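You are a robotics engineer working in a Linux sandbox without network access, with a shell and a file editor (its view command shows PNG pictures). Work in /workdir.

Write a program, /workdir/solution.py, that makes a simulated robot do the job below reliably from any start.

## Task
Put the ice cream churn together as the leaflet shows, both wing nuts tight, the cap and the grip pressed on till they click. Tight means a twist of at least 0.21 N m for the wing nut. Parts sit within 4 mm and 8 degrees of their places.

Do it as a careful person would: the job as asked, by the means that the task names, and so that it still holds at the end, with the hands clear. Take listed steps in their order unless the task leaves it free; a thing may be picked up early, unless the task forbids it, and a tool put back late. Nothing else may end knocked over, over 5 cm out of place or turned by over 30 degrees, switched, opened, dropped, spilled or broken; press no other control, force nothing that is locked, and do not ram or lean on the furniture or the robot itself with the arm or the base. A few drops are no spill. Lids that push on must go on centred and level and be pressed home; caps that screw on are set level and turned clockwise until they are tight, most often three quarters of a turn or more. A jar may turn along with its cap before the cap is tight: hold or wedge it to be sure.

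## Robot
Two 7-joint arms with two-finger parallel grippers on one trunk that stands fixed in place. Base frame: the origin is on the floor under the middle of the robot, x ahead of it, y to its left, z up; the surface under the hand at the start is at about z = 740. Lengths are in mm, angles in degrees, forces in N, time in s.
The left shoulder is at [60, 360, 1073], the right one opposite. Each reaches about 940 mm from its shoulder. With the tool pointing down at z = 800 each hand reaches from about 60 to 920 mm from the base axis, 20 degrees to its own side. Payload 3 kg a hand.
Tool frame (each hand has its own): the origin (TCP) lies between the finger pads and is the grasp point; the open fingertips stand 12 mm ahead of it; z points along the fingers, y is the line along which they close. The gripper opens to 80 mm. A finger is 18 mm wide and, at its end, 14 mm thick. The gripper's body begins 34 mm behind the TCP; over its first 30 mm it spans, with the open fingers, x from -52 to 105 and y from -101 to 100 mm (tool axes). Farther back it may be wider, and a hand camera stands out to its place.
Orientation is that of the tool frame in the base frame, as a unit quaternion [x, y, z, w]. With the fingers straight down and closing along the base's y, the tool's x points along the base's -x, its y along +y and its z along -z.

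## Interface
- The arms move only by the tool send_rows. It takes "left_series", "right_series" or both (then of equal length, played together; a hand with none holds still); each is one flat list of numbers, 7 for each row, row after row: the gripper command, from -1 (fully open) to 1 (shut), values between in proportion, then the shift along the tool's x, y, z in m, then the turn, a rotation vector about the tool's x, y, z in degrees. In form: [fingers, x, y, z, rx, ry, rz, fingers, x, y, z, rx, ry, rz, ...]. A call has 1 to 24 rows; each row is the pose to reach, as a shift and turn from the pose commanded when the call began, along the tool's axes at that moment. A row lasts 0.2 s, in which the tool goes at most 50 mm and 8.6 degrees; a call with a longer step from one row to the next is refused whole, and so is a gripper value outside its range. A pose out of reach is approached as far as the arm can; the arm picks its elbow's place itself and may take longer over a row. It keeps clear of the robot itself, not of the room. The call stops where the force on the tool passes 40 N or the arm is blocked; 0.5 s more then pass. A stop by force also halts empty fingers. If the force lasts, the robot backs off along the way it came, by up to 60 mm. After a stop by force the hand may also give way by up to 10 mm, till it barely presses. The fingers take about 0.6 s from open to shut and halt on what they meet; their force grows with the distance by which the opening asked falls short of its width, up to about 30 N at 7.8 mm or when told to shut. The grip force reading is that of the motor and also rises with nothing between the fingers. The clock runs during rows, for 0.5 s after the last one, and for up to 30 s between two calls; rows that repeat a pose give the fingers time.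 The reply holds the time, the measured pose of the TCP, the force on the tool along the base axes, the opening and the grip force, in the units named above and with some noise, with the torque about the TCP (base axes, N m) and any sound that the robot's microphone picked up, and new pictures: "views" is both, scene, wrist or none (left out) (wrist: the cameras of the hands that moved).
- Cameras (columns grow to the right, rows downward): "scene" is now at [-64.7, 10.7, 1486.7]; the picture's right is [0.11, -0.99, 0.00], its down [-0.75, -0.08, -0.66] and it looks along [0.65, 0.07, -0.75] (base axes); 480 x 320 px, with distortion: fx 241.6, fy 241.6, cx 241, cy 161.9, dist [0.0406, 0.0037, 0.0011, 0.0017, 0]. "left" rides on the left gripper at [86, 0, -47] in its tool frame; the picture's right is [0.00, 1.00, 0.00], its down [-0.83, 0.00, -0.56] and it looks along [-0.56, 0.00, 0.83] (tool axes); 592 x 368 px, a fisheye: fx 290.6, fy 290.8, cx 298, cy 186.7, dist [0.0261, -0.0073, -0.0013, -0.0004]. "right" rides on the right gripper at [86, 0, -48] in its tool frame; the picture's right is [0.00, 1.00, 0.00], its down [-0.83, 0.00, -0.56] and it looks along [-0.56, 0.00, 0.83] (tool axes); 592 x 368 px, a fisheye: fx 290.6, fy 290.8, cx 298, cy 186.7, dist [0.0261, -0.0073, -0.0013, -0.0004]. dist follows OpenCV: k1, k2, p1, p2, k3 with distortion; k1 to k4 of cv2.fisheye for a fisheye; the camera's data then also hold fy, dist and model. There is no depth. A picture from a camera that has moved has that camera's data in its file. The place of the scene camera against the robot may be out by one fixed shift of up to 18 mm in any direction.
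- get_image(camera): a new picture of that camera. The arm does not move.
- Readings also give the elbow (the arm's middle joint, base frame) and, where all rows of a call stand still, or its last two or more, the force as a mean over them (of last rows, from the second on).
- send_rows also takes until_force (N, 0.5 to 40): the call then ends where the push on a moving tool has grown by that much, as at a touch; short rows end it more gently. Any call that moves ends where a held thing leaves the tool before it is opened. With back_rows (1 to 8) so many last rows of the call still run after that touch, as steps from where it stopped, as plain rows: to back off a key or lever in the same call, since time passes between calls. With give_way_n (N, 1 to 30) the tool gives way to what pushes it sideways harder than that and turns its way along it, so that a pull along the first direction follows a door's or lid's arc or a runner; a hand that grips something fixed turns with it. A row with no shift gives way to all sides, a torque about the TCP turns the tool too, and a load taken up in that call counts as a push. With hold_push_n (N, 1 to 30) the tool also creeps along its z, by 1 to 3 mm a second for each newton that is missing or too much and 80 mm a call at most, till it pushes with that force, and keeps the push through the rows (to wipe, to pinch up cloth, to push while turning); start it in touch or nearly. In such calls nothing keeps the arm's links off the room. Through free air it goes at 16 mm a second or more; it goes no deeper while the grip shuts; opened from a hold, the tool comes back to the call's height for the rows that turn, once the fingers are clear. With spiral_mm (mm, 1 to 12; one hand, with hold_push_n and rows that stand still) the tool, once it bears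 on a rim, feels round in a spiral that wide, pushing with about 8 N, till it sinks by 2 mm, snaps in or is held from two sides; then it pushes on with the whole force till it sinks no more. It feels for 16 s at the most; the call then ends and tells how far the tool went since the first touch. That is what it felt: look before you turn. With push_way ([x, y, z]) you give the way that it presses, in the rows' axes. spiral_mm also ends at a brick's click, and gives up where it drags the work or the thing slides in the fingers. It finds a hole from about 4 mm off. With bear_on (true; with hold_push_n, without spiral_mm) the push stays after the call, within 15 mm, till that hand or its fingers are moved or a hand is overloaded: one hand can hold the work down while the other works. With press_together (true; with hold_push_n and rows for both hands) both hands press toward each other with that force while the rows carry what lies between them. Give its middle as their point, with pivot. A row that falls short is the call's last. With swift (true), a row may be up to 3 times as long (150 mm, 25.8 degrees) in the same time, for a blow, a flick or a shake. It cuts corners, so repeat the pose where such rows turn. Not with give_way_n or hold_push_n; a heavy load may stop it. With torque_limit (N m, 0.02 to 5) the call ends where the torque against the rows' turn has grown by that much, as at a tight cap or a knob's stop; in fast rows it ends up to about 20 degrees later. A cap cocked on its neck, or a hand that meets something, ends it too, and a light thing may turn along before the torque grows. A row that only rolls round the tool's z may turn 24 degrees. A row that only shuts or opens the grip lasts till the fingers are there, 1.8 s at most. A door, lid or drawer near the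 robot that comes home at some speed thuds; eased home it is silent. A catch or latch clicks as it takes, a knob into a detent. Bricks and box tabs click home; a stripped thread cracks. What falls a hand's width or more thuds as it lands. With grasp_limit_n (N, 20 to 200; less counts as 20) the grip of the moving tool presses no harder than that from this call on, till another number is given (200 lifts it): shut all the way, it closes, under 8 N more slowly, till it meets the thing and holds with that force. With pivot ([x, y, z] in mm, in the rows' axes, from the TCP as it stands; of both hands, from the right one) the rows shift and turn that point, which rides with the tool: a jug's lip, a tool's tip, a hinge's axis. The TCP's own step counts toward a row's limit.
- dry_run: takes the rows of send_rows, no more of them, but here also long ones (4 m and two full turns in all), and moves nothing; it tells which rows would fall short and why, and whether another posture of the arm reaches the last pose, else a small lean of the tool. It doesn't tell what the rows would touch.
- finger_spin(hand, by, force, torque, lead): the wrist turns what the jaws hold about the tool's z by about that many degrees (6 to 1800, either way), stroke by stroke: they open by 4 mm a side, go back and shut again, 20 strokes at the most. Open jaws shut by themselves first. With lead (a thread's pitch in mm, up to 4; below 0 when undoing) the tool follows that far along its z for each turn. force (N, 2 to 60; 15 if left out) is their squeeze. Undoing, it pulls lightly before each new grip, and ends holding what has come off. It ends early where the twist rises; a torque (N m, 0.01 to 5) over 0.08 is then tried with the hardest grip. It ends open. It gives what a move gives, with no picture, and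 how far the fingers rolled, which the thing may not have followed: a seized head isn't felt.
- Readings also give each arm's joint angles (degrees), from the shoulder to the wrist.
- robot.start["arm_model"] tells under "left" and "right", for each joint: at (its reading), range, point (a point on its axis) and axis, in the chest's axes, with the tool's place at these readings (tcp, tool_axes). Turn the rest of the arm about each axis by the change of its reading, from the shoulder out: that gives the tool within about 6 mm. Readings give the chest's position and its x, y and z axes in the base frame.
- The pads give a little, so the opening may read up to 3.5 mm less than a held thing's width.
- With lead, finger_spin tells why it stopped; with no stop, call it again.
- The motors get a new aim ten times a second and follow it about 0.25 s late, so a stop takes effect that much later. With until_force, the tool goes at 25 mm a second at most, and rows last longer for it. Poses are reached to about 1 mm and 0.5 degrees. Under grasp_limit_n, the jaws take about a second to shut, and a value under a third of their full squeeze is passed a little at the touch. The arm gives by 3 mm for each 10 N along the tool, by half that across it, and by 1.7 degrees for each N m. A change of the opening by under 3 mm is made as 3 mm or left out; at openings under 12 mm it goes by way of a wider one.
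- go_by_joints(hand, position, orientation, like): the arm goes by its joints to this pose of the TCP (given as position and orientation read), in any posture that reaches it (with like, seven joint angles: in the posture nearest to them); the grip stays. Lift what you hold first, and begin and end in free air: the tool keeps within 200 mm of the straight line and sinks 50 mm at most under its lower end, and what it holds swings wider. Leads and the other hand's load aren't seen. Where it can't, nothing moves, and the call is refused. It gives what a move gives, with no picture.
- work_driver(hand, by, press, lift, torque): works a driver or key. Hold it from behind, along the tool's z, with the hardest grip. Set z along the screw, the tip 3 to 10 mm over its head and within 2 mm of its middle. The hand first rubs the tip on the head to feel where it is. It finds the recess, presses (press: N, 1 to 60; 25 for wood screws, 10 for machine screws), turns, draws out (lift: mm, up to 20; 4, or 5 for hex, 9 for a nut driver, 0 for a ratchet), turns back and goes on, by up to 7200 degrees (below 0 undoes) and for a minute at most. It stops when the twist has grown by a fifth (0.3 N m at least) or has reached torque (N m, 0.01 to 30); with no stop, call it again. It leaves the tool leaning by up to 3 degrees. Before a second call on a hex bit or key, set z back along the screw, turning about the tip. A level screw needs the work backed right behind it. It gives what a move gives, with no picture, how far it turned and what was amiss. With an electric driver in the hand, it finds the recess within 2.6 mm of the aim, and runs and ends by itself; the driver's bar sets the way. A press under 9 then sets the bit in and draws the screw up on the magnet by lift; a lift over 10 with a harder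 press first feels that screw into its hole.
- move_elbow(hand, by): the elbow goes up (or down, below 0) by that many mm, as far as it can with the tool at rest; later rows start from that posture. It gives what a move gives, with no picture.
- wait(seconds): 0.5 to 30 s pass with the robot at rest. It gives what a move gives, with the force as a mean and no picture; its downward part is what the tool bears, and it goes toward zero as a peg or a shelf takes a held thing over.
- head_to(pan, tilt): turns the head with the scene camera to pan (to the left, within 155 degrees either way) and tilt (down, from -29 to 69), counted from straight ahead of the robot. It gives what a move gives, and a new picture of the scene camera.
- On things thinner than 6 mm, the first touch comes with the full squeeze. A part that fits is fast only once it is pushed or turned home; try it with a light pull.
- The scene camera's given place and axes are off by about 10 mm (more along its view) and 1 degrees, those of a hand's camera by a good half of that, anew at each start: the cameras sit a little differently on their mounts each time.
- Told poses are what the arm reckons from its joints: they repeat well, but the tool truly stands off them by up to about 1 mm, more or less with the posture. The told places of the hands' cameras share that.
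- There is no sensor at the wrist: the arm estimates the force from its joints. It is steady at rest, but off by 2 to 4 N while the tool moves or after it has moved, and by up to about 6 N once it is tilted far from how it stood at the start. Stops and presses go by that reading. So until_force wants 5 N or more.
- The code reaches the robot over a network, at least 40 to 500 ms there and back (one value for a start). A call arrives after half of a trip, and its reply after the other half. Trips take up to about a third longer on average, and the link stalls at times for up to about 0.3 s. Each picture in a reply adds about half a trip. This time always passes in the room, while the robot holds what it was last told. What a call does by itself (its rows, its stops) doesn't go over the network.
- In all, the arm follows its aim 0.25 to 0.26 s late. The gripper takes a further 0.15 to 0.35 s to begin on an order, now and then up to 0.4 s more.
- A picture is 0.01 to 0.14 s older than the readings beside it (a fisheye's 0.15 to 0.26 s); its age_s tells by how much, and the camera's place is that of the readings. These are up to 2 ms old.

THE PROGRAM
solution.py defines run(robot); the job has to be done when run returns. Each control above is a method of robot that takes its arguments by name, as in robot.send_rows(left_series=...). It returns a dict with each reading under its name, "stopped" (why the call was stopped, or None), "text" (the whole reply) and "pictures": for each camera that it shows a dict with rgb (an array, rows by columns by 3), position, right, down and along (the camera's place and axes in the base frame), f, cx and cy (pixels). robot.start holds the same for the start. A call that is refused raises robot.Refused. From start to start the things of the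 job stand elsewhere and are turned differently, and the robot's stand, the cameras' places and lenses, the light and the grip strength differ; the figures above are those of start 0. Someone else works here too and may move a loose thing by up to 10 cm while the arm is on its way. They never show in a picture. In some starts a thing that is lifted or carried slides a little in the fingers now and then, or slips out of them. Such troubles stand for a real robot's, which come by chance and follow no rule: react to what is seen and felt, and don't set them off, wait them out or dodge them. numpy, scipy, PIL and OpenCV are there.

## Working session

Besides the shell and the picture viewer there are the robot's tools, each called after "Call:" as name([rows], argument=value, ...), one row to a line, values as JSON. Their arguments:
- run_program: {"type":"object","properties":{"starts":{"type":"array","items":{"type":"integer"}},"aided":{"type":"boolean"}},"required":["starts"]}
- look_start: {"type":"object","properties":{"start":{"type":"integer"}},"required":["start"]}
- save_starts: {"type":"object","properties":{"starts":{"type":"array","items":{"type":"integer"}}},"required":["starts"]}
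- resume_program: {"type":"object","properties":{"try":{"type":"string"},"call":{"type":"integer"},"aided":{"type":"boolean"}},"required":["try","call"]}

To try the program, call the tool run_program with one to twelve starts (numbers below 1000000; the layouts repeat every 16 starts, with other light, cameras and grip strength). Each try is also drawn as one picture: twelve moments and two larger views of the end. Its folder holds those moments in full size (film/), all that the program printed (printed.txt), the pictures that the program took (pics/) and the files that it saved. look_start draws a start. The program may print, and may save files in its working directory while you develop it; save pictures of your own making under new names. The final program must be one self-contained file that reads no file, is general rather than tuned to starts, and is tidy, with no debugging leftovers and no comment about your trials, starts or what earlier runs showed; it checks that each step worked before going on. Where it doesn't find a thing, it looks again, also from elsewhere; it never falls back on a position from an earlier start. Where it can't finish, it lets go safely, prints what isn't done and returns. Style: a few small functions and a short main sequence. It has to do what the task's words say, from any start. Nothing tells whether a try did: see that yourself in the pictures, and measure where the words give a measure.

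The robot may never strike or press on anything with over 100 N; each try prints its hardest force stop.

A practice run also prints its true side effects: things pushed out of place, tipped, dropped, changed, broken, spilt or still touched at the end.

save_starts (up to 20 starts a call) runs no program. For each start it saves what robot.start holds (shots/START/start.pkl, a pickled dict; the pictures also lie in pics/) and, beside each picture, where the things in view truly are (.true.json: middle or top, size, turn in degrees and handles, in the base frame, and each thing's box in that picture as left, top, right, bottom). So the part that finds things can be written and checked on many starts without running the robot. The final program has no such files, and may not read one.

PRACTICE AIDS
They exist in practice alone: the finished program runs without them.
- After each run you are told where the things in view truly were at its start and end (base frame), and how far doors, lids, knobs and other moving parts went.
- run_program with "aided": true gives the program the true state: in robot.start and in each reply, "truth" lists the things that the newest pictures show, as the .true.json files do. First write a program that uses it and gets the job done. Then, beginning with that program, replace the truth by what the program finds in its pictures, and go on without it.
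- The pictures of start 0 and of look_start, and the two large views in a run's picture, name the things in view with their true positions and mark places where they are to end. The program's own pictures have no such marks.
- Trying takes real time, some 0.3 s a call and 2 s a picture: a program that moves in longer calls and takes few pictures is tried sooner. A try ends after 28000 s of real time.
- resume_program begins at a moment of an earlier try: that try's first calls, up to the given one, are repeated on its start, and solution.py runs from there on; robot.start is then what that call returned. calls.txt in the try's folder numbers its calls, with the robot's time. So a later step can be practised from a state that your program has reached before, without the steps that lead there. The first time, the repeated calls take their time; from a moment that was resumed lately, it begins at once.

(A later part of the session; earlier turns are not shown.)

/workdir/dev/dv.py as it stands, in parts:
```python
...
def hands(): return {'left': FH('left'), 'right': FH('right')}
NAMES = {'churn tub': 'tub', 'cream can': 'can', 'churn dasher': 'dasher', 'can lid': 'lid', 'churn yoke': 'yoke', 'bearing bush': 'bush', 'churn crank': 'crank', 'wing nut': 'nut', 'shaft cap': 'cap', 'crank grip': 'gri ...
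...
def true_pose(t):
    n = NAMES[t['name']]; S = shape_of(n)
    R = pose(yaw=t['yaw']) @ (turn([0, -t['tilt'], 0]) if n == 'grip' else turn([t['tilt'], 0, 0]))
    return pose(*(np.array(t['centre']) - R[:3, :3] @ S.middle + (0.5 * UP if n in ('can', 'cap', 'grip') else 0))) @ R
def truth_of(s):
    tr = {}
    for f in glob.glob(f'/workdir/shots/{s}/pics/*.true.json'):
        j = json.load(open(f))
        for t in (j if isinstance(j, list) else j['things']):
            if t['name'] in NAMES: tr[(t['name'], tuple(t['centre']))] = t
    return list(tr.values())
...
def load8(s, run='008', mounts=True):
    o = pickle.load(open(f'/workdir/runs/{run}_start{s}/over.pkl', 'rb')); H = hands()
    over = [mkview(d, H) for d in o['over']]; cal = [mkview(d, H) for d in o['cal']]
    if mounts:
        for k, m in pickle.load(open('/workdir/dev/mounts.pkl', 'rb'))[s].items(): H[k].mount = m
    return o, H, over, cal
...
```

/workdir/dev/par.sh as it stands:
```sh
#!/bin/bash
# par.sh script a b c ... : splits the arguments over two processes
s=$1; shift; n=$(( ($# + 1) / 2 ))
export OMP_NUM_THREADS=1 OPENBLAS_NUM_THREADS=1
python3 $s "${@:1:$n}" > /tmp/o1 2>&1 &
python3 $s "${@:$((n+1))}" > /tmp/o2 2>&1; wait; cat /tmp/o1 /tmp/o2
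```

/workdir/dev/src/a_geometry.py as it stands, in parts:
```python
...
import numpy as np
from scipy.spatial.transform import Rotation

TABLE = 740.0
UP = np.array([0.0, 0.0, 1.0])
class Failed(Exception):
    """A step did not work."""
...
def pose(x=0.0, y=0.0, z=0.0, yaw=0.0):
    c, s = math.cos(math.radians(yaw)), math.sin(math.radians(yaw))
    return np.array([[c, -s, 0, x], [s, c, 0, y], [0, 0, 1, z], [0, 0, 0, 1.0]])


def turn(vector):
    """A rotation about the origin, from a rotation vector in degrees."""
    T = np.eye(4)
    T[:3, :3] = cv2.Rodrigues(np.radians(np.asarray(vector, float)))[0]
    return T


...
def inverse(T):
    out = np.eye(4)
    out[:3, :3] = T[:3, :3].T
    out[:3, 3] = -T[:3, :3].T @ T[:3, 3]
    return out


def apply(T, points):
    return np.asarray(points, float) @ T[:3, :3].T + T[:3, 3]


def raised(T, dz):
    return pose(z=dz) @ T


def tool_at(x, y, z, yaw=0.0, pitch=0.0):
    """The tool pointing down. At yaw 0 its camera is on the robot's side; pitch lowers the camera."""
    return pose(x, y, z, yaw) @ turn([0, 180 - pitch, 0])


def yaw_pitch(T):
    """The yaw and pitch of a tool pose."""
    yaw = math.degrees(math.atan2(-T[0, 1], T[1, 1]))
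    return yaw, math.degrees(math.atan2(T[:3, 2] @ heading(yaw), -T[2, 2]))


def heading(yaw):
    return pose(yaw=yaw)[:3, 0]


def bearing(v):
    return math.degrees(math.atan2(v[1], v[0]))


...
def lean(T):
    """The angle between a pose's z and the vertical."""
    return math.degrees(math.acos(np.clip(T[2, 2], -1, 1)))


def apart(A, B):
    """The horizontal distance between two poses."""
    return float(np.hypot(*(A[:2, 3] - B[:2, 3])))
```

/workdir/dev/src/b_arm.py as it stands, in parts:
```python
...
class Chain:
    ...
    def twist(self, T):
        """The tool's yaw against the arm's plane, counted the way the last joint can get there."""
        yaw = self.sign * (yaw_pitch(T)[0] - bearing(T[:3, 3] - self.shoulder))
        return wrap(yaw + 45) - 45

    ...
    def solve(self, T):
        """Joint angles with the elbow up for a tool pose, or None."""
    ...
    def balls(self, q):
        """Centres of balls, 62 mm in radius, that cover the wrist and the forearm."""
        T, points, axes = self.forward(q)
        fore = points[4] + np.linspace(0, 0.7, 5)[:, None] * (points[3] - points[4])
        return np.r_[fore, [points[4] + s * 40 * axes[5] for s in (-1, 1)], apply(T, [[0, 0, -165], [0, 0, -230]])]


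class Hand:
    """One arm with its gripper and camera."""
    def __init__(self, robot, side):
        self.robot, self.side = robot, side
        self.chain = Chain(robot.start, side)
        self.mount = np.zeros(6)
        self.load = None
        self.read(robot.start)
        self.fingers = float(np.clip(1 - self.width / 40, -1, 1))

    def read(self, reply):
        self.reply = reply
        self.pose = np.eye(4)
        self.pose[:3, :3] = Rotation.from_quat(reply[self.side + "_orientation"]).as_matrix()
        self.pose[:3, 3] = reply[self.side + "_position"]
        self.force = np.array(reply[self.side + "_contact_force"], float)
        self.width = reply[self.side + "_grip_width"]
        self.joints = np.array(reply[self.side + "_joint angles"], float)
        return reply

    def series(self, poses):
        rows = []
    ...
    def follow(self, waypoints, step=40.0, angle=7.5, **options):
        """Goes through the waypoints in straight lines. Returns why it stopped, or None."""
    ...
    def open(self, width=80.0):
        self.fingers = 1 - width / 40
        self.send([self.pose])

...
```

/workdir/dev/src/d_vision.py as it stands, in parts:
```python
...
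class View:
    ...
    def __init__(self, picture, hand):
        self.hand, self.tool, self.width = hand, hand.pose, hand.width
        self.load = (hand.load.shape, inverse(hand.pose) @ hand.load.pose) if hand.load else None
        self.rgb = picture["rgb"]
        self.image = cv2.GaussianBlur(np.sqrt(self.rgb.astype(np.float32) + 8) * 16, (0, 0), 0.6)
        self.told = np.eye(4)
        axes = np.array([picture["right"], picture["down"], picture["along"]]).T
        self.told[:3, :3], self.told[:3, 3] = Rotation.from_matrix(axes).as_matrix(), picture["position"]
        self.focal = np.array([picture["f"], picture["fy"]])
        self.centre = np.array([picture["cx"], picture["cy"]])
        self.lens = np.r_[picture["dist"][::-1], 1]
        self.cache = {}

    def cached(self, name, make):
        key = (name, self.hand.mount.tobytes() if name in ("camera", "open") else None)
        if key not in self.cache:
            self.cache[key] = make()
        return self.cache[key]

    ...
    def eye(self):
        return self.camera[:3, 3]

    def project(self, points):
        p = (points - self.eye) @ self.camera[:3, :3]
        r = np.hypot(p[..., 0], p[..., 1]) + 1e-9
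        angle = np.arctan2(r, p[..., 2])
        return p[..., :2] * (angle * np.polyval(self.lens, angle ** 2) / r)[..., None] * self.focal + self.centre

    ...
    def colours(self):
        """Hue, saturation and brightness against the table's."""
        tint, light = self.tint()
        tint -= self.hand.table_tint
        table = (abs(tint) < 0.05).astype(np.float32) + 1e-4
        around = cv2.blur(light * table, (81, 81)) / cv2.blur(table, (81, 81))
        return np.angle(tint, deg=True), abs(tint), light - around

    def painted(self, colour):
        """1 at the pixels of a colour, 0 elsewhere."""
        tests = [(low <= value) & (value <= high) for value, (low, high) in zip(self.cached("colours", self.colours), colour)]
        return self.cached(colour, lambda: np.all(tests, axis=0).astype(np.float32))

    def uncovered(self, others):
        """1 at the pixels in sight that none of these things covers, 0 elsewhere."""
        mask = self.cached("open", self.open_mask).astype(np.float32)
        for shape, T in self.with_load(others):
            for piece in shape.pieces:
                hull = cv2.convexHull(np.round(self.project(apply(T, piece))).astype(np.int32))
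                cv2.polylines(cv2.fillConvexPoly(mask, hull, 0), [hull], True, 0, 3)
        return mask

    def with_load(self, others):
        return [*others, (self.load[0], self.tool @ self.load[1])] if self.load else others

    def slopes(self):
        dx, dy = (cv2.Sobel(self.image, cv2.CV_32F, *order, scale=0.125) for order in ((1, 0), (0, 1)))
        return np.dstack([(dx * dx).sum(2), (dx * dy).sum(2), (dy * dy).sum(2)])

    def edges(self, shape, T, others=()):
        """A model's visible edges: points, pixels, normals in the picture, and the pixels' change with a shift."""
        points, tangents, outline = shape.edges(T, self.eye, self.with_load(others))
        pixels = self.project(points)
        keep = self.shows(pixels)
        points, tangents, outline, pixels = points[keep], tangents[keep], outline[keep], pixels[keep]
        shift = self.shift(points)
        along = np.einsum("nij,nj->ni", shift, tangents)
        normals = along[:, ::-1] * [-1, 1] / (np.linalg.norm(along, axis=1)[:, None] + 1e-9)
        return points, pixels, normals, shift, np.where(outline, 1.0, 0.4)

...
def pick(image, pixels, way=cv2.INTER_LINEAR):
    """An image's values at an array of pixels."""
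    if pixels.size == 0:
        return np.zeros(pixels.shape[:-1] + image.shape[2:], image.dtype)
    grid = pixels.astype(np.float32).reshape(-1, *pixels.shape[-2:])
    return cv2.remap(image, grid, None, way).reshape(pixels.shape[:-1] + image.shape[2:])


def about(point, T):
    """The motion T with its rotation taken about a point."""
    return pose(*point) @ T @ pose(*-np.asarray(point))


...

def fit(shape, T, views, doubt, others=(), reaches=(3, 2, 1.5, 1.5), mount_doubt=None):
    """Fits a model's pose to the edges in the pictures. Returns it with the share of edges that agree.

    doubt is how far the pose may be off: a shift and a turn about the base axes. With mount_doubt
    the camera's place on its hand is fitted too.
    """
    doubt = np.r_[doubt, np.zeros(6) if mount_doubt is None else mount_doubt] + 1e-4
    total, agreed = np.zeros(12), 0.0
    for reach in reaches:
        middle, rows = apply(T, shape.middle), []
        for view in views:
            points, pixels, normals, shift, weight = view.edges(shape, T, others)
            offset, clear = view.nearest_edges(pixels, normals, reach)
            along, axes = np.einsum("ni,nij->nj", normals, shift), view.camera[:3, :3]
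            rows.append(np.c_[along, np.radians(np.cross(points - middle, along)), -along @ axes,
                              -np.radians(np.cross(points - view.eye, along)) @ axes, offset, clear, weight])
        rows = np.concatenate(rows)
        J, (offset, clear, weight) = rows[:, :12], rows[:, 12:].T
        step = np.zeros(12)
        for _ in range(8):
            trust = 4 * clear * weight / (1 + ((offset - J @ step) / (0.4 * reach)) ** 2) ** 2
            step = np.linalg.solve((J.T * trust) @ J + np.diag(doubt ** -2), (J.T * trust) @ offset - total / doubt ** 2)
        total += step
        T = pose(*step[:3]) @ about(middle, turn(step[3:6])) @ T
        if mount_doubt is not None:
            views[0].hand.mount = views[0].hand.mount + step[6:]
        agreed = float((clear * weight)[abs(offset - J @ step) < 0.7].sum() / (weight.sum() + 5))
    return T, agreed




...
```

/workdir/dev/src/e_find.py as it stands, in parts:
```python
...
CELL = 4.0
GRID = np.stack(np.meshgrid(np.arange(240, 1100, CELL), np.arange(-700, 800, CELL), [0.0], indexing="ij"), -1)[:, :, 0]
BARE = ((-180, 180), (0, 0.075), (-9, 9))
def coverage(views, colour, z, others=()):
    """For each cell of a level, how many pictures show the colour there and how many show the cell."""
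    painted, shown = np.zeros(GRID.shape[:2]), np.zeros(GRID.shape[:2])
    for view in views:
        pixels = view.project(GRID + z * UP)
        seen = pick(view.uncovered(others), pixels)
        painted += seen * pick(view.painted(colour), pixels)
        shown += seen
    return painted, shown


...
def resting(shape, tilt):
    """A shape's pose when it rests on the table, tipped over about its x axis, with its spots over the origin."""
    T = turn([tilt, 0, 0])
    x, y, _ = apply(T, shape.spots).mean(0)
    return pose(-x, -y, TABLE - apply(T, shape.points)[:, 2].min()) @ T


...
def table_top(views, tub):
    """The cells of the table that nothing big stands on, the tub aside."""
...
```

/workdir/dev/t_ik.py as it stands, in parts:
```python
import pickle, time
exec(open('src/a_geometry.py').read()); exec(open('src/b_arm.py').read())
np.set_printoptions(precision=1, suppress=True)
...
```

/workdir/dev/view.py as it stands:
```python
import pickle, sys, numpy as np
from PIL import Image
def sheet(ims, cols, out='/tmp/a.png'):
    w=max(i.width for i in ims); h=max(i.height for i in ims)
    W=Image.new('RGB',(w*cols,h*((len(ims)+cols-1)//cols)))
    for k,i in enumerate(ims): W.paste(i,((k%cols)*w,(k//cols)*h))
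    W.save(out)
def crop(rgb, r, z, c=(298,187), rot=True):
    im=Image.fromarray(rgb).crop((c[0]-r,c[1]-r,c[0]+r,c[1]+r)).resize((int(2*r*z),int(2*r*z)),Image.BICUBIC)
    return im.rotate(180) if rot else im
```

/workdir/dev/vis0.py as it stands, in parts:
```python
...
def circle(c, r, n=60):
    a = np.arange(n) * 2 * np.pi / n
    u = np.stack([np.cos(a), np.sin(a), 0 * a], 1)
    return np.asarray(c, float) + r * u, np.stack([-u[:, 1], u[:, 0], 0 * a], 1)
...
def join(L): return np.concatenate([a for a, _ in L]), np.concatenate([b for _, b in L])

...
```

View /tmp/a.png

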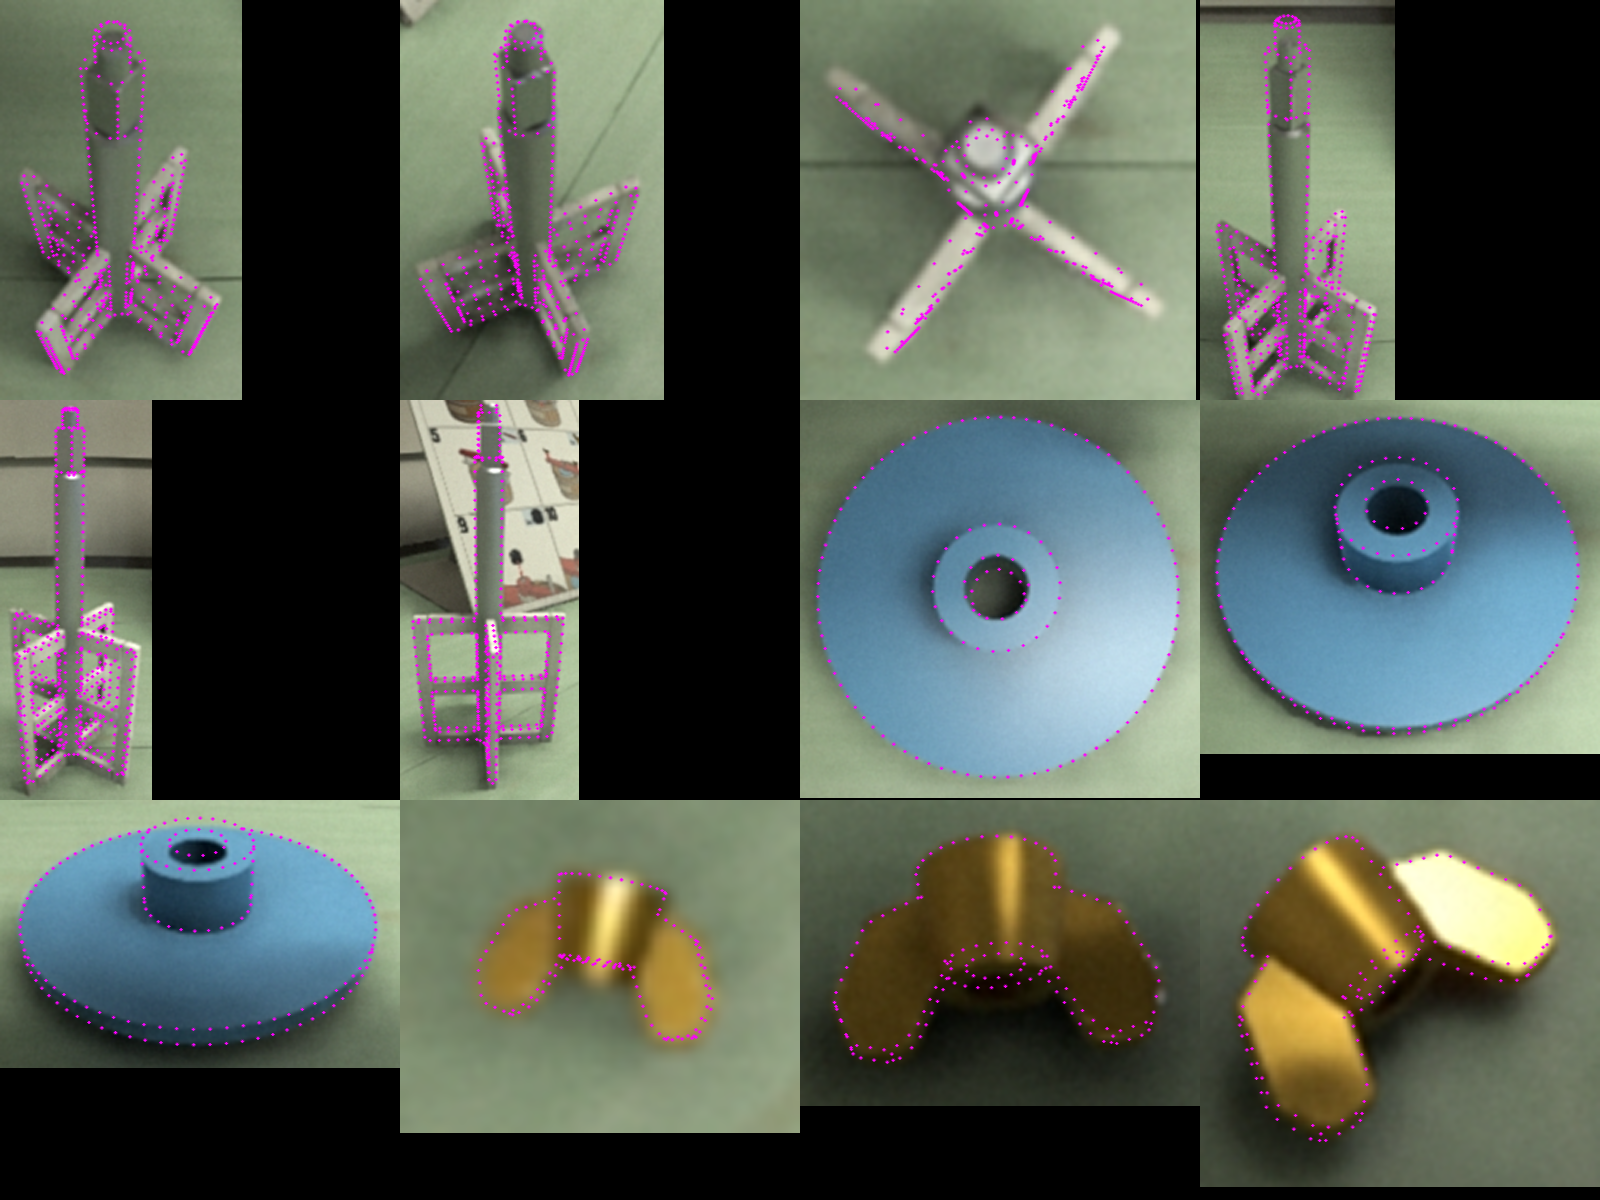

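```bash
cd /workdir/dev; python3 - <<'E'
s=open('src/d_vision.py').read()
s=s.replace('''        self.load = (hand.load.shape, inverse(hand.pose) @ hand.load.pose) if hand.load else None
''','''        self.load = [(hand.load.shape, hand.load.pose)] if hand.load else []
''')
s=s.replace('''    def with_load(self, others):
        return [*others, (self.load[0], self.tool @ self.load[1])] if self.load else others

''','')
s=s.replace("shape.edges(T, self.eye, self.with_load(others))","shape.edges(T, self.eye, [*others, *(o for o in self.load if o[0] is not shape)])")
a=s.index('    def uncovered(self'); b=s.index('    def slopes(self)')
s=s[:a]+'''    def outline(self, shape, T):
        """0 at the pixels that a thing covers, 1 elsewhere."""
        mask = np.ones(self.rgb.shape[:2], np.uint8)
        for piece in shape.pieces:
            hull = cv2.convexHull(np.round(self.project(apply(T, piece))).astype(np.int32))
            cv2.polylines(cv2.fillConvexPoly(mask, hull, 0), [hull], True, 0, 3)
        return mask

    def uncovered(self, others):
        """1 at the pixels in sight that none of these things covers, 0 elsewhere."""
        masks = [self.cached(T.tobytes(), lambda: self.outline(shape, T)) for shape, T in [*others, *self.load]]
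        return np.min([self.cached("open", self.open_mask), *masks], axis=0)

'''+s[b:]
s=s.replace('''        tests = [(low <= value) & (value <= high) for value, (low, high) in zip(self.cached("colours", self.colours), colour)]
        return self.cached(colour, lambda: np.all(tests, axis=0).astype(np.float32))
''','''        low, high = np.array(colour, float).T
        return self.cached(colour, lambda: cv2.inRange(self.cached("colours", self.colours), low, high) / np.float32(255))
''')
s=s.replace("return np.angle(tint, deg=True), abs(tint), light - around","return np.dstack([np.angle(tint, deg=True), abs(tint), light - around]).astype(np.float32)")
s=s.replace('''def fit(shape, T, views, doubt, others=(), reaches=(3, 2, 1.5, 1.5), mount_doubt=None):''','''def fit(shape, T, views, doubt, others=(), reaches=(3, 2, 1.5, 1.5), frame=np.eye(4), mount_doubt=None):''')
s=s.replace('''    doubt is how far the pose may be off: a shift and a turn about the base axes. With mount_doubt
    the camera's place on its hand is fitted too.''','''    doubt is how far the pose may be off: a shift along and a turn about the axes of frame. With
    mount_doubt the camera's place on its hand is fitted too.''')
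s=s.replace("total, agreed = np.zeros(12), 0.0","total, agreed, R = np.zeros(12), 0.0, frame[:3, :3]")
s=s.replace("np.c_[along, np.radians(np.cross(points - middle, along)), -along @ axes,","np.c_[along @ R, np.radians(np.cross(points - middle, along)) @ R, -along @ axes,")
s=s.replace("T = pose(*step[:3]) @ about(middle, turn(step[3:6])) @ T","T = pose(*R @ step[:3]) @ about(middle, turn(R @ step[3:6])) @ T")
open('src/d_vision.py','w').write(s)

s=open('src/e_find.py').read()
s=s.replace('''        pixels = view.project(GRID + z * UP)
''','''        pixels = view.project(GRID + np.float32(z * UP))
''').replace('''[0.0], indexing="ij"), -1)[:, :, 0]''','''[0.0], indexing="ij"), -1)[:, :, 0]''')
s=s.replace('''        pixels = view.project(GRID + np.float32(z * UP))
''','''        pixels = view.project(GRID + z * UP)
''')
open('src/e_find.py','w').write(s)

s=open('src/b_arm.py').read()
s=s.replace('''        self.mount = np.zeros(6)
        self.load = None
''','''        self.mount, self.table_tint = np.zeros(6), None
        self.load, self.grasp = None, None
''')
s=s.replace('''        self.joints = np.array(reply[self.side + "_joint angles"], float)
''','''        self.joints = np.array(reply[self.side + "_joint angles"], float)
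        if self.load:
            self.load.pose = self.pose @ self.grasp
''')
open('src/b_arm.py','w').write(s)
E
cat > src/f_bench.py <<'E'
# ---------------------------------------------------------------- the parts, and keeping clear of them

class Part:
    """One thing of the job. Its holds are pairs of a point for the pads and the way they close there.

    width is what lies between the pads, bite how far they reach below the point, and tilts are
    the angles at which it can rest on the table.
    """

    def __init__(self, name, shape, holds=(), width=0.0, bite=0.0, tilts=(0,)):
        self.name, self.shape, self.holds, self.width, self.bite, self.tilts = name, shape, holds, width, bite, tilts
        self.pose, self.fitted = None, False

    @property
    def opening(self):
        return self.width + 18


def across(z, yaws, radius=0.0):
    return [(radius * heading(yaw) + z * UP, way * heading(yaw)) for yaw in yaws for way in ((1, -1) if radius else (1,))]


def gripper_boxes(width):
    """The gripper as boxes in the tool frame, each given by two corners; the fingertips come first."""
    finger = np.array([[(-9, 0, -6), (9, 14, 12)], [(-10, 8, -34), (10, 28, -6)]]) + [0, width / 2, 0]
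    pair = np.sort(np.stack([finger, finger * [1, -1, 1]], 1).reshape(4, 2, 3), axis=1)
    return np.r_[pair, [[(-22, -101, -110), (22, 101, -34)], [(-52, -17, -83), (-22, 17, -44)],
                        [(22, -15, -100), (93, 15, -42)], [(93, -15, -100), (111, 15, -55)]]]


def gap(T, boxes, points):
    """The least distance from boxes that ride on a pose to the points."""
    near = apply(inverse(T), points[abs(points - T[:3, 3]).max(1) < 200])
    beyond = np.maximum(boxes[:, None, 0] - near, near - boxes[:, None, 1]).clip(0)
    return math.sqrt((beyond ** 2).sum(2).min(initial=3600))


def lowest(T, boxes):
    """The height of each box's lowest corner."""
    return T[2, 3] + (boxes * T[2, :3]).min(1).sum(1)


class Bench:
    """What is known about the table and the things on it."""

    def __init__(self, robot):
        self.robot, self.hands = robot, [Hand(robot, "left"), Hand(robot, "right")]
        any_yaw = range(0, 360, 15)
        self.tub = Part("tub", TUB)
        self.can = Part("can", CAN, across(95, any_yaw[::2], 38.7), 3, 9)
        self.dasher = Part("dasher", DASHER, across(149, range(0, 360, 90)), 8, 8)
        self.lid = Part("lid", LID, across(21.5, any_yaw), 25, 4)
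        self.yoke = Part("yoke", YOKE, across(8.5, (90, 270)), 44, 4)
        self.nuts = [Part("wing nut", NUT, across(15, (0, 180)), 33, 6, (0, 100)) for _ in range(2)]
        self.bush = Part("bush", BUSH, across(16.5, any_yaw), 30, 3.5)
        self.crank = Part("crank", CRANK, across(12.5, (90, 270, 60, 120, 240, 300)), 26, 4.5)
        self.cap = Part("cap", CAP, across(8, any_yaw), 20, 5)
        self.grip = Part("grip", GRIP, across(28, any_yaw), 25, 9, (0, 90))
        self.parts = [self.tub, self.lid, self.yoke, self.crank, self.can, *self.nuts, self.grip, self.bush, self.dasher, self.cap]
        self.top, self.walls = np.ones(GRID.shape[:2], bool), np.zeros((0, 3))

    def map_table(self, views):
        """Finds the free table top; what bounds it at the back counts as a wall."""
        top = table_top(views, self.tub.pose).astype(np.uint8)
        self.top = cv2.erode(top, np.ones((9, 9)), borderValue=0) > 0
        foot = GRID[(cv2.dilate(top, np.ones((3, 3))) > top) & (GRID[..., 0] > 650)][::2]
        self.walls = np.concatenate([foot + (TABLE + z) * UP for z in range(0, 281, 20)])

    def others(self, *parts):
        """The shapes and poses of all that is known, but for these parts and those in a hand."""
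        parts = [*parts, *(hand.load for hand in self.hands)]
        return [(p.shape, p.pose) for p in self.parts if p.pose is not None and p not in parts]

    def obstacles(self, *parts):
        return np.concatenate([self.walls] + [apply(T, shape.bulk) for shape, T in self.others(*parts)])


def posture(hand, T, points):
    """How many degrees the arm keeps from its limits at a tool pose; 0 if it is out of reach or in the way."""
    if np.linalg.norm(apply(T, [0, 0, -250]) - hand.chain.shoulder) > 860:
        return 0.0
    q = hand.chain.solve(T)
    if q is None or cdist(hand.chain.balls(q), points).min(initial=100) < 70:
        return 0.0
    return hand.chain.slack(q)


def backed(T, distance):
    """A tool pose drawn back along the fingers."""
    return T @ pose(z=-distance)


def route(hand, goal, points):
    """Waypoints up, round the shoulder and down to a goal, above all that is in the way."""
    shoulder = hand.chain.shoulder
    ends = np.array([[np.hypot(*(T[:2, 3] - shoulder[:2])), bearing(T[:3, 3] - shoulder), T[2, 3],
                      hand.chain.yaw(T), yaw_pitch(T)[1]] for T in (hand.pose, goal)])
    distance = apart(hand.pose, goal)
    count = 1 + math.ceil(max(distance / 35, abs(ends[1, 3:] - ends[0, 3:]).max() / 14, 1))
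    path = [tool_at(*(shoulder + radius * heading(azimuth))[:2], z, yaw, pitch)
            for radius, azimuth, z, yaw, pitch in np.linspace(*ends, count)]
    bodies = [(np.eye(4), gripper_boxes(hand.width))]
    if hand.load:
        bodies.append((hand.grasp, np.array([[hand.load.shape.low, hand.load.shape.high]])))

    def height(T):
        under = min(lowest(T @ at, boxes).min() for at, boxes in bodies)
        rises = np.arange(0, max(1040 - under, 1), 10)
        blocked = [dz for dz in rises if min(gap(raised(T, dz) @ at, boxes, points) for at, boxes in bodies) < 14]
        rise = max(blocked, default=-10) + 10
        wished = rises[(rises > rise) & (under + rises < 945)][::-2] if distance > 80 else []
        return T[2, 3] + next((dz for dz in wished if posture(hand, raised(T, dz), points) > 10), rise)

    z = np.array([height(T) for T in path])
    z = np.minimum(np.maximum.accumulate(z), np.maximum.accumulate(z[::-1])[::-1])
    return [raised(T, at - T[2, 3]) for T, at in zip(path, z)] + [goal]


def travel(bench, hand, goal):
    """Takes a hand to a pose, with the other one out of its way."""
    for other in bench.hands:
        if other is not hand and apart(other.pose, parked(other)) > 20:
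            travel_alone(bench, other, parked(other))
    travel_alone(bench, hand, goal)


def travel_alone(bench, hand, goal):
    stopped = hand.follow(route(hand, goal, bench.obstacles()))
    if stopped or np.linalg.norm(hand.pose[:3, 3] - goal[:3, 3]) > 5:
        raise Failed(f"the {hand.side} hand did not arrive ({stopped})")


def parked(hand):
    return tool_at(380, hand.chain.sign * 560, 1100)


E
cat > src/g_plan.py <<'E'
# ---------------------------------------------------------------- choosing hand, grasp and place

PITCHES = (0, 15, -15, 30, -30, -45)
HOVER = 100.0


def grasps(part):
    """The tool poses that hold a part where it stands."""
    for (point, way), pitch in itertools.product(part.holds, PITCHES):
        point, way = apply(part.pose, point), part.pose[:3, :3] @ way
        if abs(way[2]) < 0.15:
            corner = np.array([9 * np.sign(pitch), 0, 9])
            T = tool_at(*point, bearing(way) - 90, pitch)
            share = 1 - min(part.bite, point[2] - TABLE - 1) / -(T[2, :3] @ corner)
            yield T @ pose(*-(3 * UP + max(share, 0) * corner))


def awkwardness(hand, T):
    """A rough cost of a tool pose: it is best upright, with the wrist near the middle of its turn."""
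    return 1.5 * abs(yaw_pitch(T)[1]) + abs(hand.chain.twist(T) + 20) / 8


def risk(hand, poses, width, points, margin):
    """A cost for coming near things or the arm's limits on the way to the first of the poses."""
    boxes = gripper_boxes(width)
    under = lowest(poses[0], boxes) - TABLE
    if under[:2].min() < 0.5 or under[2:].min() < 3.5:
        return math.inf
    room = math.inf
    for T in poses:
        room = min(room, gap(T, boxes, points))
        if room < margin:
            return math.inf
    slack = min(posture(hand, T, points) for T in (poses[0], poses[-1]))
    return math.inf if slack < 8 else 3 * max(5 * margin - room, 0) + 2 * max(30 - slack, 0)


class Transfer:
    """A way to move a part: the hand, the tool's pose in the part's frame, and where the part is to go."""

    def __init__(self, hand, hold, goal):
        self.hand, self.hold, self.goal = hand, hold, goal


def plan(bench, part, goals, rise, hands, margin=4.0, upright_tool=False):
    """The best transfer of a part down onto one of the goals from that high above it, or None."""
    points, known, options = bench.obstacles(part), {}, []

    def once(hand, poses, width, least):
        key = (hand.side, len(poses), np.round(poses[0], 2).tobytes())
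        if key not in known:
            known[key] = risk(hand, poses, width, points, least)
        return known[key]

    for hand, grasp in itertools.product(hands, grasps(part)):
        if not upright_tool or abs(yaw_pitch(grasp)[1]) < 1:
            hold, cost = inverse(part.pose) @ grasp, awkwardness(hand, grasp)
            options += [(cost + awkwardness(hand, goal @ hold) + 2 * lean(goal), hand, grasp, hold, goal) for goal in goals]
    least, best = math.inf, None
    for cost, hand, grasp, hold, goal in sorted(options, key=lambda option: option[0]):
        if cost < least:
            cost += once(hand, [backed(grasp, d) for d in (0, 25, 50, 75, HOVER)], part.opening, 4.0)
        if cost < least:
            cost += once(hand, [raised(goal @ hold, dz) for dz in (0, 20, 50, rise)], part.opening, margin)
        if cost < least:
            least, best = cost, Transfer(hand, hold, goal)
    return best


def free_spots(bench, part, hands):
    """Places on the table with room around them, the handiest for these hands first."""
    cells = GRID[::6, ::6][bench.top[::6, ::6]]
    cells = cells[(cells[:, 0] > 350) & (cdist(cells[:, :2], part.pose[None, :2, 3])[:, 0] > 50)]
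    room = cdist(cells[:, :2], bench.obstacles(part)[::3, :2]).min(1)
    reach = cdist(cells[:, :2], [hand.chain.shoulder[:2] for hand in hands])
    score = np.minimum(room, 170) - 0.6 * np.maximum(abs(reach - 540) - 60, 0).max(1)
    score[room < part.shape.radius + 35] = -math.inf
    for _ in range(5):
        if np.isfinite(score.max()):
            spot = cells[score.argmax()]
            score[np.linalg.norm(cells - spot, axis=1) < 90] = -math.inf
            yield spot


def plan_staging(bench, part, finisher):
    """A transfer to a free spot that brings a part nearer to standing upright where this hand can take it."""
    lying = lean(part.pose) > 30
    for leans in ([0, 10, 20], [lean(part.pose)]) if lying else ([0],):
        for hand in sorted(bench.hands, key=lambda hand: hand is not finisher):
            for spot in free_spots(bench, part, [hand, finisher]):
                facing = bearing(spot - finisher.chain.shoulder) - 90
                yaws = range(0, 360, 30) if leans[0] == 0 else facing + np.array([0, 30, -30, 60, -60])
                goals = [pose(*spot[:2], 0, yaw) @ resting(part.shape, tilt) for yaw in yaws for tilt in leans]
                transfer = plan(bench, part, goals, 60, [hand])
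                if transfer:
                    return transfer
    return None


E
sed -i 's/^from scipy.spatial.transform import Rotation/from scipy.spatial.distance import cdist\nfrom scipy.spatial.transform import Rotation/' src/a_geometry.py
cat >> dv.py <<'E'
class FakeRobot:
    def __init__(s, start): s.start = pickle.load(open(f'/workdir/shots/{start}/start.pkl', 'rb'))
def true_bench(s):
    b = Bench(FakeRobot(s)); nuts = list(b.nuts)
    tr = truth_of(s)
    if s < 12:
        o, H, over, cal = load8(s); tr = o['truth']
    for t in tr:
        n = NAMES.get(t['name'])
        if n is None: continue
        p = nuts.pop(0) if n == 'nut' else getattr(b, n); p.pose = true_pose(t)
        if n == 'grip': p.pose = p.pose @ pose(yaw=90)
    if s < 12: b.map_table(over + cal)
    return b
E
cat > t_plan.py <<'E'
from dv import *
def seats(b):
    t=b.tub.pose; any_=range(0,360,30)
    S=lambda x,z,yaws:[t@pose(x,0,z,y) for y in yaws]
    return [(b.can,S(0,14,any_),150),(b.dasher,S(0,18,range(0,360,90)),150),(b.lid,S(0,115+10,any_),90),(b.yoke,S(0,139,(0,180)),90),
      (b.nuts[0],S(95,151,any_),80),(b.nuts[1],S(-95,151,any_),80),(b.bush,S(0,139,any_),90),(b.crank,S(0,159,(0,)),80),(b.cap,S(0,175,any_),60),(b.grip,S(59.5,166,any_),80)]
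for s in map(int,sys.argv[1:]):
    b=true_bench(s); line=f'{s}:'; t0=time.time()
    for part,goals,rise in seats(b):
        if part.pose is None: line+=f' {part.name}?'; continue
        line+=f' {part.name[-6:]}'
        for k in range(4):
            tr=plan(b,part,goals,rise,b.hands,1.0,part.shape is NUT) if lean(part.pose)<30 else None
            final=tr is not None
            if not tr:
                fin=max(b.hands,key=lambda h:posture(h,tool_at(*goals[0][:2,3],950,bearing(goals[0][:3,3]-h.chain.shoulder)),b.walls))
                tr=plan_staging(b,part,fin)
            if not tr: line+=' FAIL'; part.pose=goals[0]; break
            line+='[%s%d%s]'%(tr.hand.side[0],round(yaw_pitch(part.pose@tr.hold)[1]),'' if final else '>%d'%lean(tr.goal))
            part.pose=tr.goal
            if not final and lean(tr.goal)<30: part.pose=pose(*tr.goal[:2,3],740,bearing(tr.goal[:3,0]))
            if part is b.lid and final: part.pose=raised(part.pose,-10)
            if final: break
    print(line,'t%.0f'%(time.time()-t0),flush=True)
E
./par.sh t_plan.py 0 1 2 3 4 5 6 7 8 9 10 11 12 13 14 15
```

```text
0: can[l0>0][r0>0][r0>0][r0>0] dasher[l0] lid[l0] yoke[l0] ng nut FAIL ng nut[r30>19][l0] bush[l0] crank[l0] cap[r0] grip FAIL t21
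1: can[l0>0][l0>0][l0>0][l0>0] dasher[l0] lid[l0] yoke[l0] ng nut[r0>100][l30>19][l0] ng nut[r0>100][l30>19][l0] bush[l0] crank[r0] cap[r0] grip FAIL t18
2: can[r0>0][r0>0][r0>0][r0>0] dasher[l0] lid[l0] yoke FAIL ng nut[r0>100][r30>19][r0] ng nut[r30>19][l0] bush[l0] crank[r0] cap[r0] grip[r30>0][r0] t15
3: can[l-15>0][l0>0][l0>0][l0>0] dasher[l0] lid[l0] yoke[l15] ng nut FAIL ng nut[l15>100][l0>100][l30>19][l0] bush[l15] crank[l0] cap[r30] grip[r30>0][l0] t25
4: can[l30>0][r0>0][r0>0][r0>0] dasher[l0] lid[l0] yoke[r0] ng nut[r30>19][l0] ng nut[r0>100][l0>100][l30>19][l0] bush[l0] crank[l0] cap[r0] grip FAIL t22
5: can[r-30>0][r0>0][r0>0][r0>0] dasher[l15] lid[r0] yoke[r0] ng nut FAIL ng nut[r30>19][r0] bush[r15] crank[r0] cap[r0] grip[r30>0][r0] t13
6: can[r0>0][r0>0][r0>0][r0>0] dasher[l0] lid[l0] yoke[l0] ng nut[r0>100][r0>100][r30>19][r0] ng nut[r0>100][l0>100][l30>19][l0] bush[l0] crank[r15] cap[l0] grip[r30>0][r0] t22
7: can[l0>0][r0>0][r0>0][r0>0] dasher[l0] lid[r0] yoke[l0] ng nut[r0>100][l30>19][l0] ng nut[r0>100][l30>19][l0] bush[l0] crank[r0] cap[r15] grip FAIL t28
8: can[l0>0][l0>0][l0>0][l0>0] dasher[r0] lid[l0] yoke[l0] ng nut[l30>19][l0] ng nut FAIL bush[r0] crank[r0] cap[r15] grip[l30>0][l0] t15
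9: can[l0>0][l0>0][l0>0][l0>0] dasher[l0] lid[l0] yoke[l0] ng nut[r0>100][r0>100][r30>19][r0] ng nut FAIL bush FAIL crank[r0] cap[r0] grip[l30>0][l0] t22
10: can[l0>0][l0>0][l0>0][l0>0] dasher[l0] lid[r0] yoke[l0] ng nut[r30>19][l0] ng nut[l30>19][l0] bush FAIL crank[r0] cap FAIL grip FAIL t23
11: can[r30>0][r0>0][r0>0][r0>0] dasher[r0] lid[l0] yoke[l0] ng nut[r30>19][l0] ng nut[r15>100][r30>19][r0] bush[r15] crank[r0] cap[l0] grip[r30>0][l0] t22
12: can[l0>0][l0>0][l0>0][l0>0] dasher[l0] lid[l0] yoke[r0] ng nut[r30>19][r0] ng nut[r30>19][l0] bush[l0] crank[l0] cap[r0] grip[r30>0][r0] t11
13: can[l0>0][l0>0][l0>0][l0>0] dasher[l0] lid[r0] yoke[r0] ng nut[l30>19][l0] ng nut[r0>100][l0>100][l30>19][l0] bush[l0] crank[r0] cap[r0] grip FAIL t15
14: can[r0>0][r0>0][r0>0][r0>0] dasher[l0] lid[l0] yoke[r0] ng nut[r0>100][r0>100][r30>19][r0] ng nut[l30>19][r0] bush[l0] crank[r0] cap[r0] grip[r30>0][r0] t12
15: can[l0>0][l0>0][l0>0][l0>0] dasher[l15] lid[l0] yoke[l0] ng nut[r0>100][l30>19][l0] ng nut[r30>19][r0] bush[l0] crank[r0] cap[l0] grip FAIL t14
```

```bash
cd /workdir/dev; cat > t_map.py <<'E'
from dv import *
ims=[]
for s in map(int,sys.argv[1:]):
    b=true_bench(s); k=.45
    im=np.full((int(760*k),int(1200*k),3),255,np.uint8)
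    def draw(P,c):
        for x,y,z in P:
            i,j=int((1040-x)*k),int((640-y)*k)
            if 0<=i<im.shape[0] and 0<=j<im.shape[1]: im[i,j]=c
    draw(b.walls,(0,0,0))
    for p in b.parts:
        if p.pose is not None: draw(apply(p.pose,p.shape.points),{'wing nut':(200,150,0),'grip':(150,80,0),'yoke':(255,0,0),'crank':(255,0,0),'lid':(0,0,255),'cap':(0,0,0),'bush':(0,180,0)}.get(p.name,(120,120,120)))
    for h in b.hands: cv2.circle(im,(int((640-h.chain.shoulder[1])*k),int((1040-h.chain.shoulder[0])*k)),int(790*k),(200,200,255))
    cv2.putText(im,str(s),(3,20),0,.7,(0,0,255)); cv2.rectangle(im,(0,0),im.shape[1::-1],(0,0,0),2)
    ims.append(Image.fromarray(im))
    print(s,' '.join('%s %d'%(p.name[-4:],np.linalg.norm((apply(p.pose,p.shape.middle)-b.tub.pose[:3,3])[:2])) for p in b.parts[1:] if p.pose is not None and apart(p.pose,b.tub.pose)<170))
sheet(ims,3)
E
python3 t_map.py 0 1 2 3 4 5 6 7 8 9 10 13
```

```text
0 lid 165
1 bush 160
2 
3 
4 
5  nut 145  nut 154
6 rank 161 cap 147
7 grip 143
8 
9 
10 cap 131
13 
```

View /tmp/a.png

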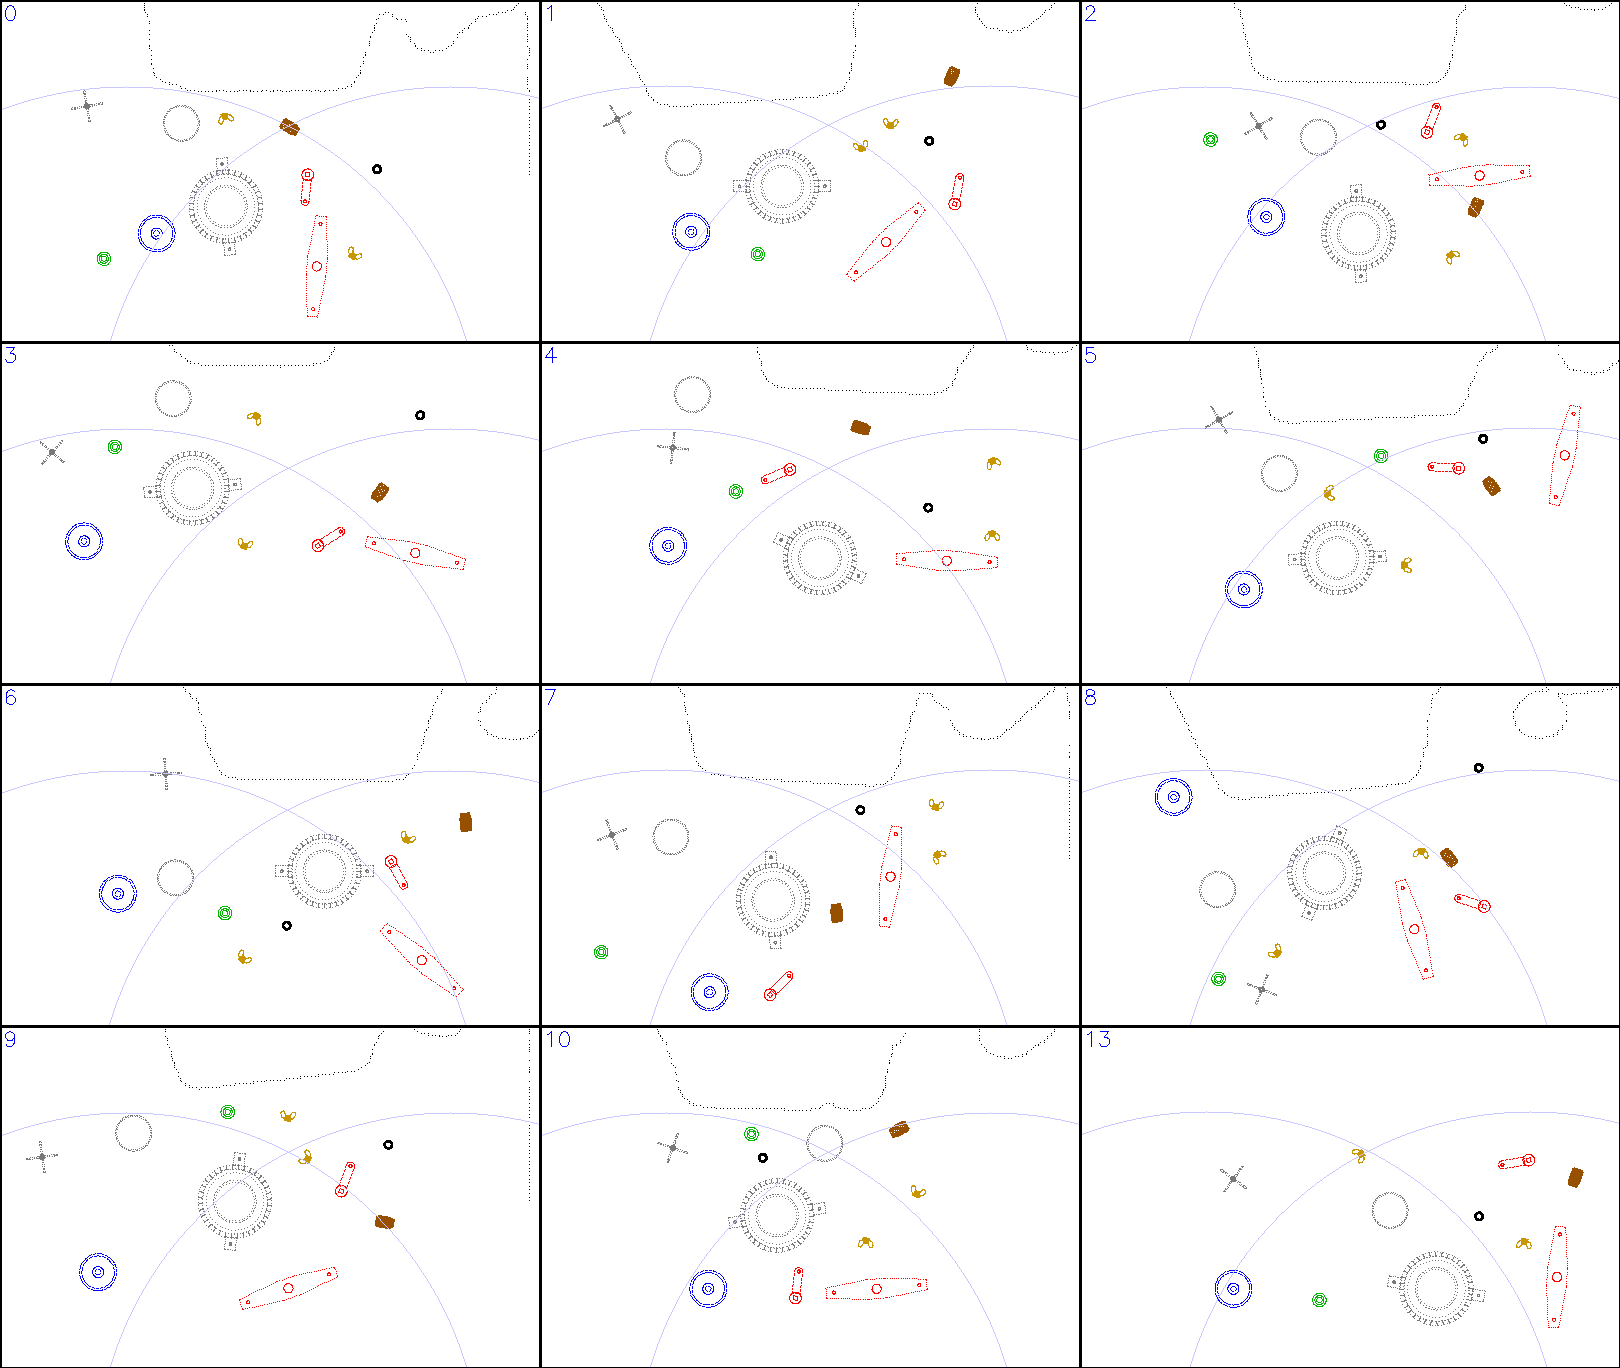

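```bash
cd /workdir/dev; cat > t1.py <<'E'
from dv import *
b=true_bench(0); c=b.hands[0].chain; print(c.low,c.high,c.points,c.tool[:3,3])
for r in range(700,900,20):
    out=[]
    for p in (0,15,30):
        q=c.solve(tool_at(60+r,360,755,0,p)); out.append(None if q is None else (round(q[3]),round(c.slack(q))))
    print(r,out)
o,H,over,cal=load8(10)
print([t for t in o['truth'] if t['name'] not in NAMES])
ims=[Image.fromarray(v.rgb).rotate(180) for v in (over[0],over[2],cal[1],cal[2])]
sheet(ims,2)
E
python3 t1.py
```

```text
[-164.  -99. -164.    6. -164.  -33. -209.] [164.  99. 164. 174. 164. 179. 119.] [[  60.   359.9 1072.9]
 [  60.   359.9 1072.9]
 [  28.6  362.6 1387.3]
 [ 109.5  349.  1395.5]
 [ 491.2  285.4 1328.1]
 [ 491.2  285.4 1328.1]
 [ 578.   271.1 1221.2]] [ 578.   271.  1121.2]
700 [(87, 47), (100, 49), (107, 26)]
720 [(81, 43), (95, 47), (102, 28)]
740 [(73, 40), (89, 45), (97, 31)]
760 [(65, 35), (82, 41), (92, 34)]
780 [(53, 23), (75, 38), (86, 38)]
800 [None, (67, 34), (79, 36)]
820 [None, (56, 26), (72, 32)]
840 [None, (39, 9), (63, 28)]
860 [None, None, (50, 20)]
880 [None, None, None]
[]
```

View /tmp/a.png

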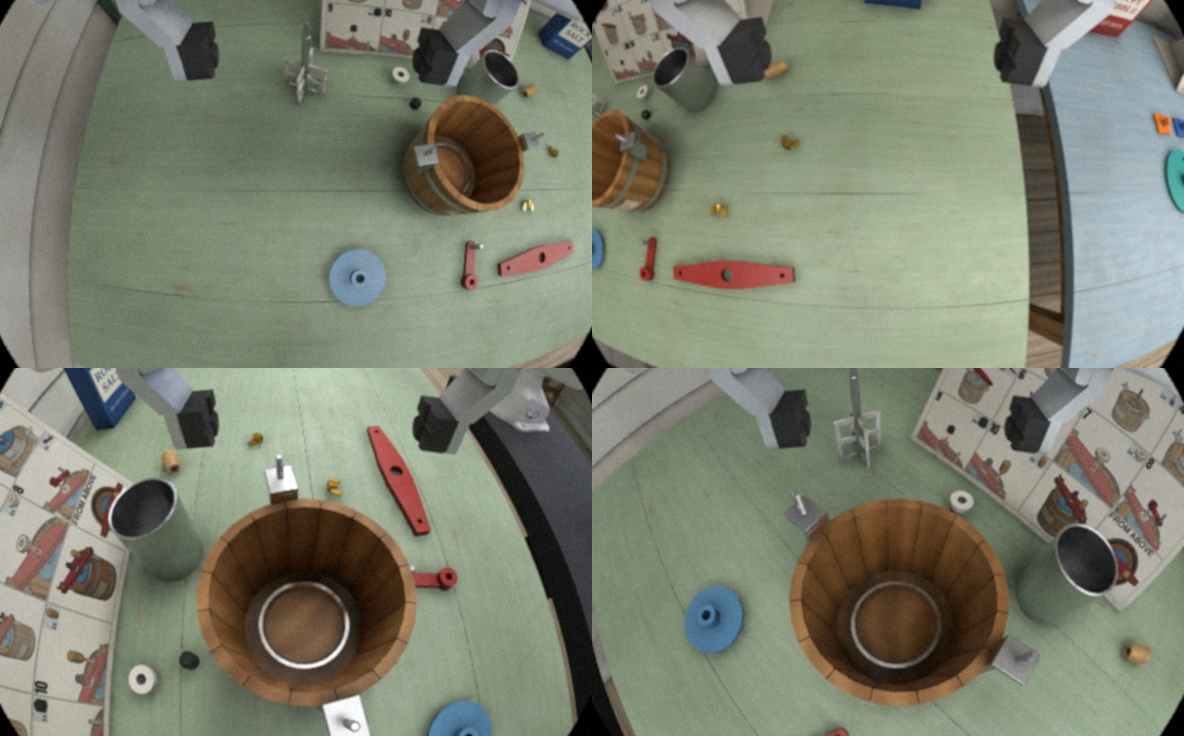

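```bash
cd /workdir/dev; cat > t1.py <<'E'
from dv import *
from scipy.optimize import minimize
for s in (10,0,5):
    o,H,over,cal=load8(s); V=[v for v in over+cal if v.hand.side=='left']; b=true_bench(s)
    w=b.walls[(b.walls[:,2]==740)&(abs(b.walls[:,1]-100)<120)&(b.walls[:,0]<900)]
    k,x0=np.polyfit(w[:,1],w[:,0],1)
    oth=b.others()
    def score(a):
        dx,ang=a; ys,zs=np.meshgrid(np.arange(-60,260,3.),np.arange(5,150,3.))
        P=np.dstack([x0+dx+k*ys+zs*np.tan(np.radians(ang)),ys,740+zs]); I=[];M=[]
        for v in V:
            px=v.project(P); m=pick(v.uncovered(oth),px)>0.5; i=pick(v.image,px).mean(2); i=i-cv2.blur(i,(9,9)); I.append(i*m); M.append(m)
        I=np.array(I); return -((I.sum(0)**2).sum()-(I**2).sum())/(I**2).sum()
    best=min((score((dx,a)),dx,a) for dx in range(-12,13,2) for a in range(5,45,2)); print(s,x0,k,best)
E
python3 t1.py
```

```text
10 859.461288064792 -0.028818699936671636 (np.float32(-3.265006), -2, 25)
0 838.1176377650627 -0.003007527282162258 (np.float32(-3.0608757), -2, 25)
5 866.6849059866247 -0.003488897441476681 (np.float32(-2.5814946), -6, 25)
```

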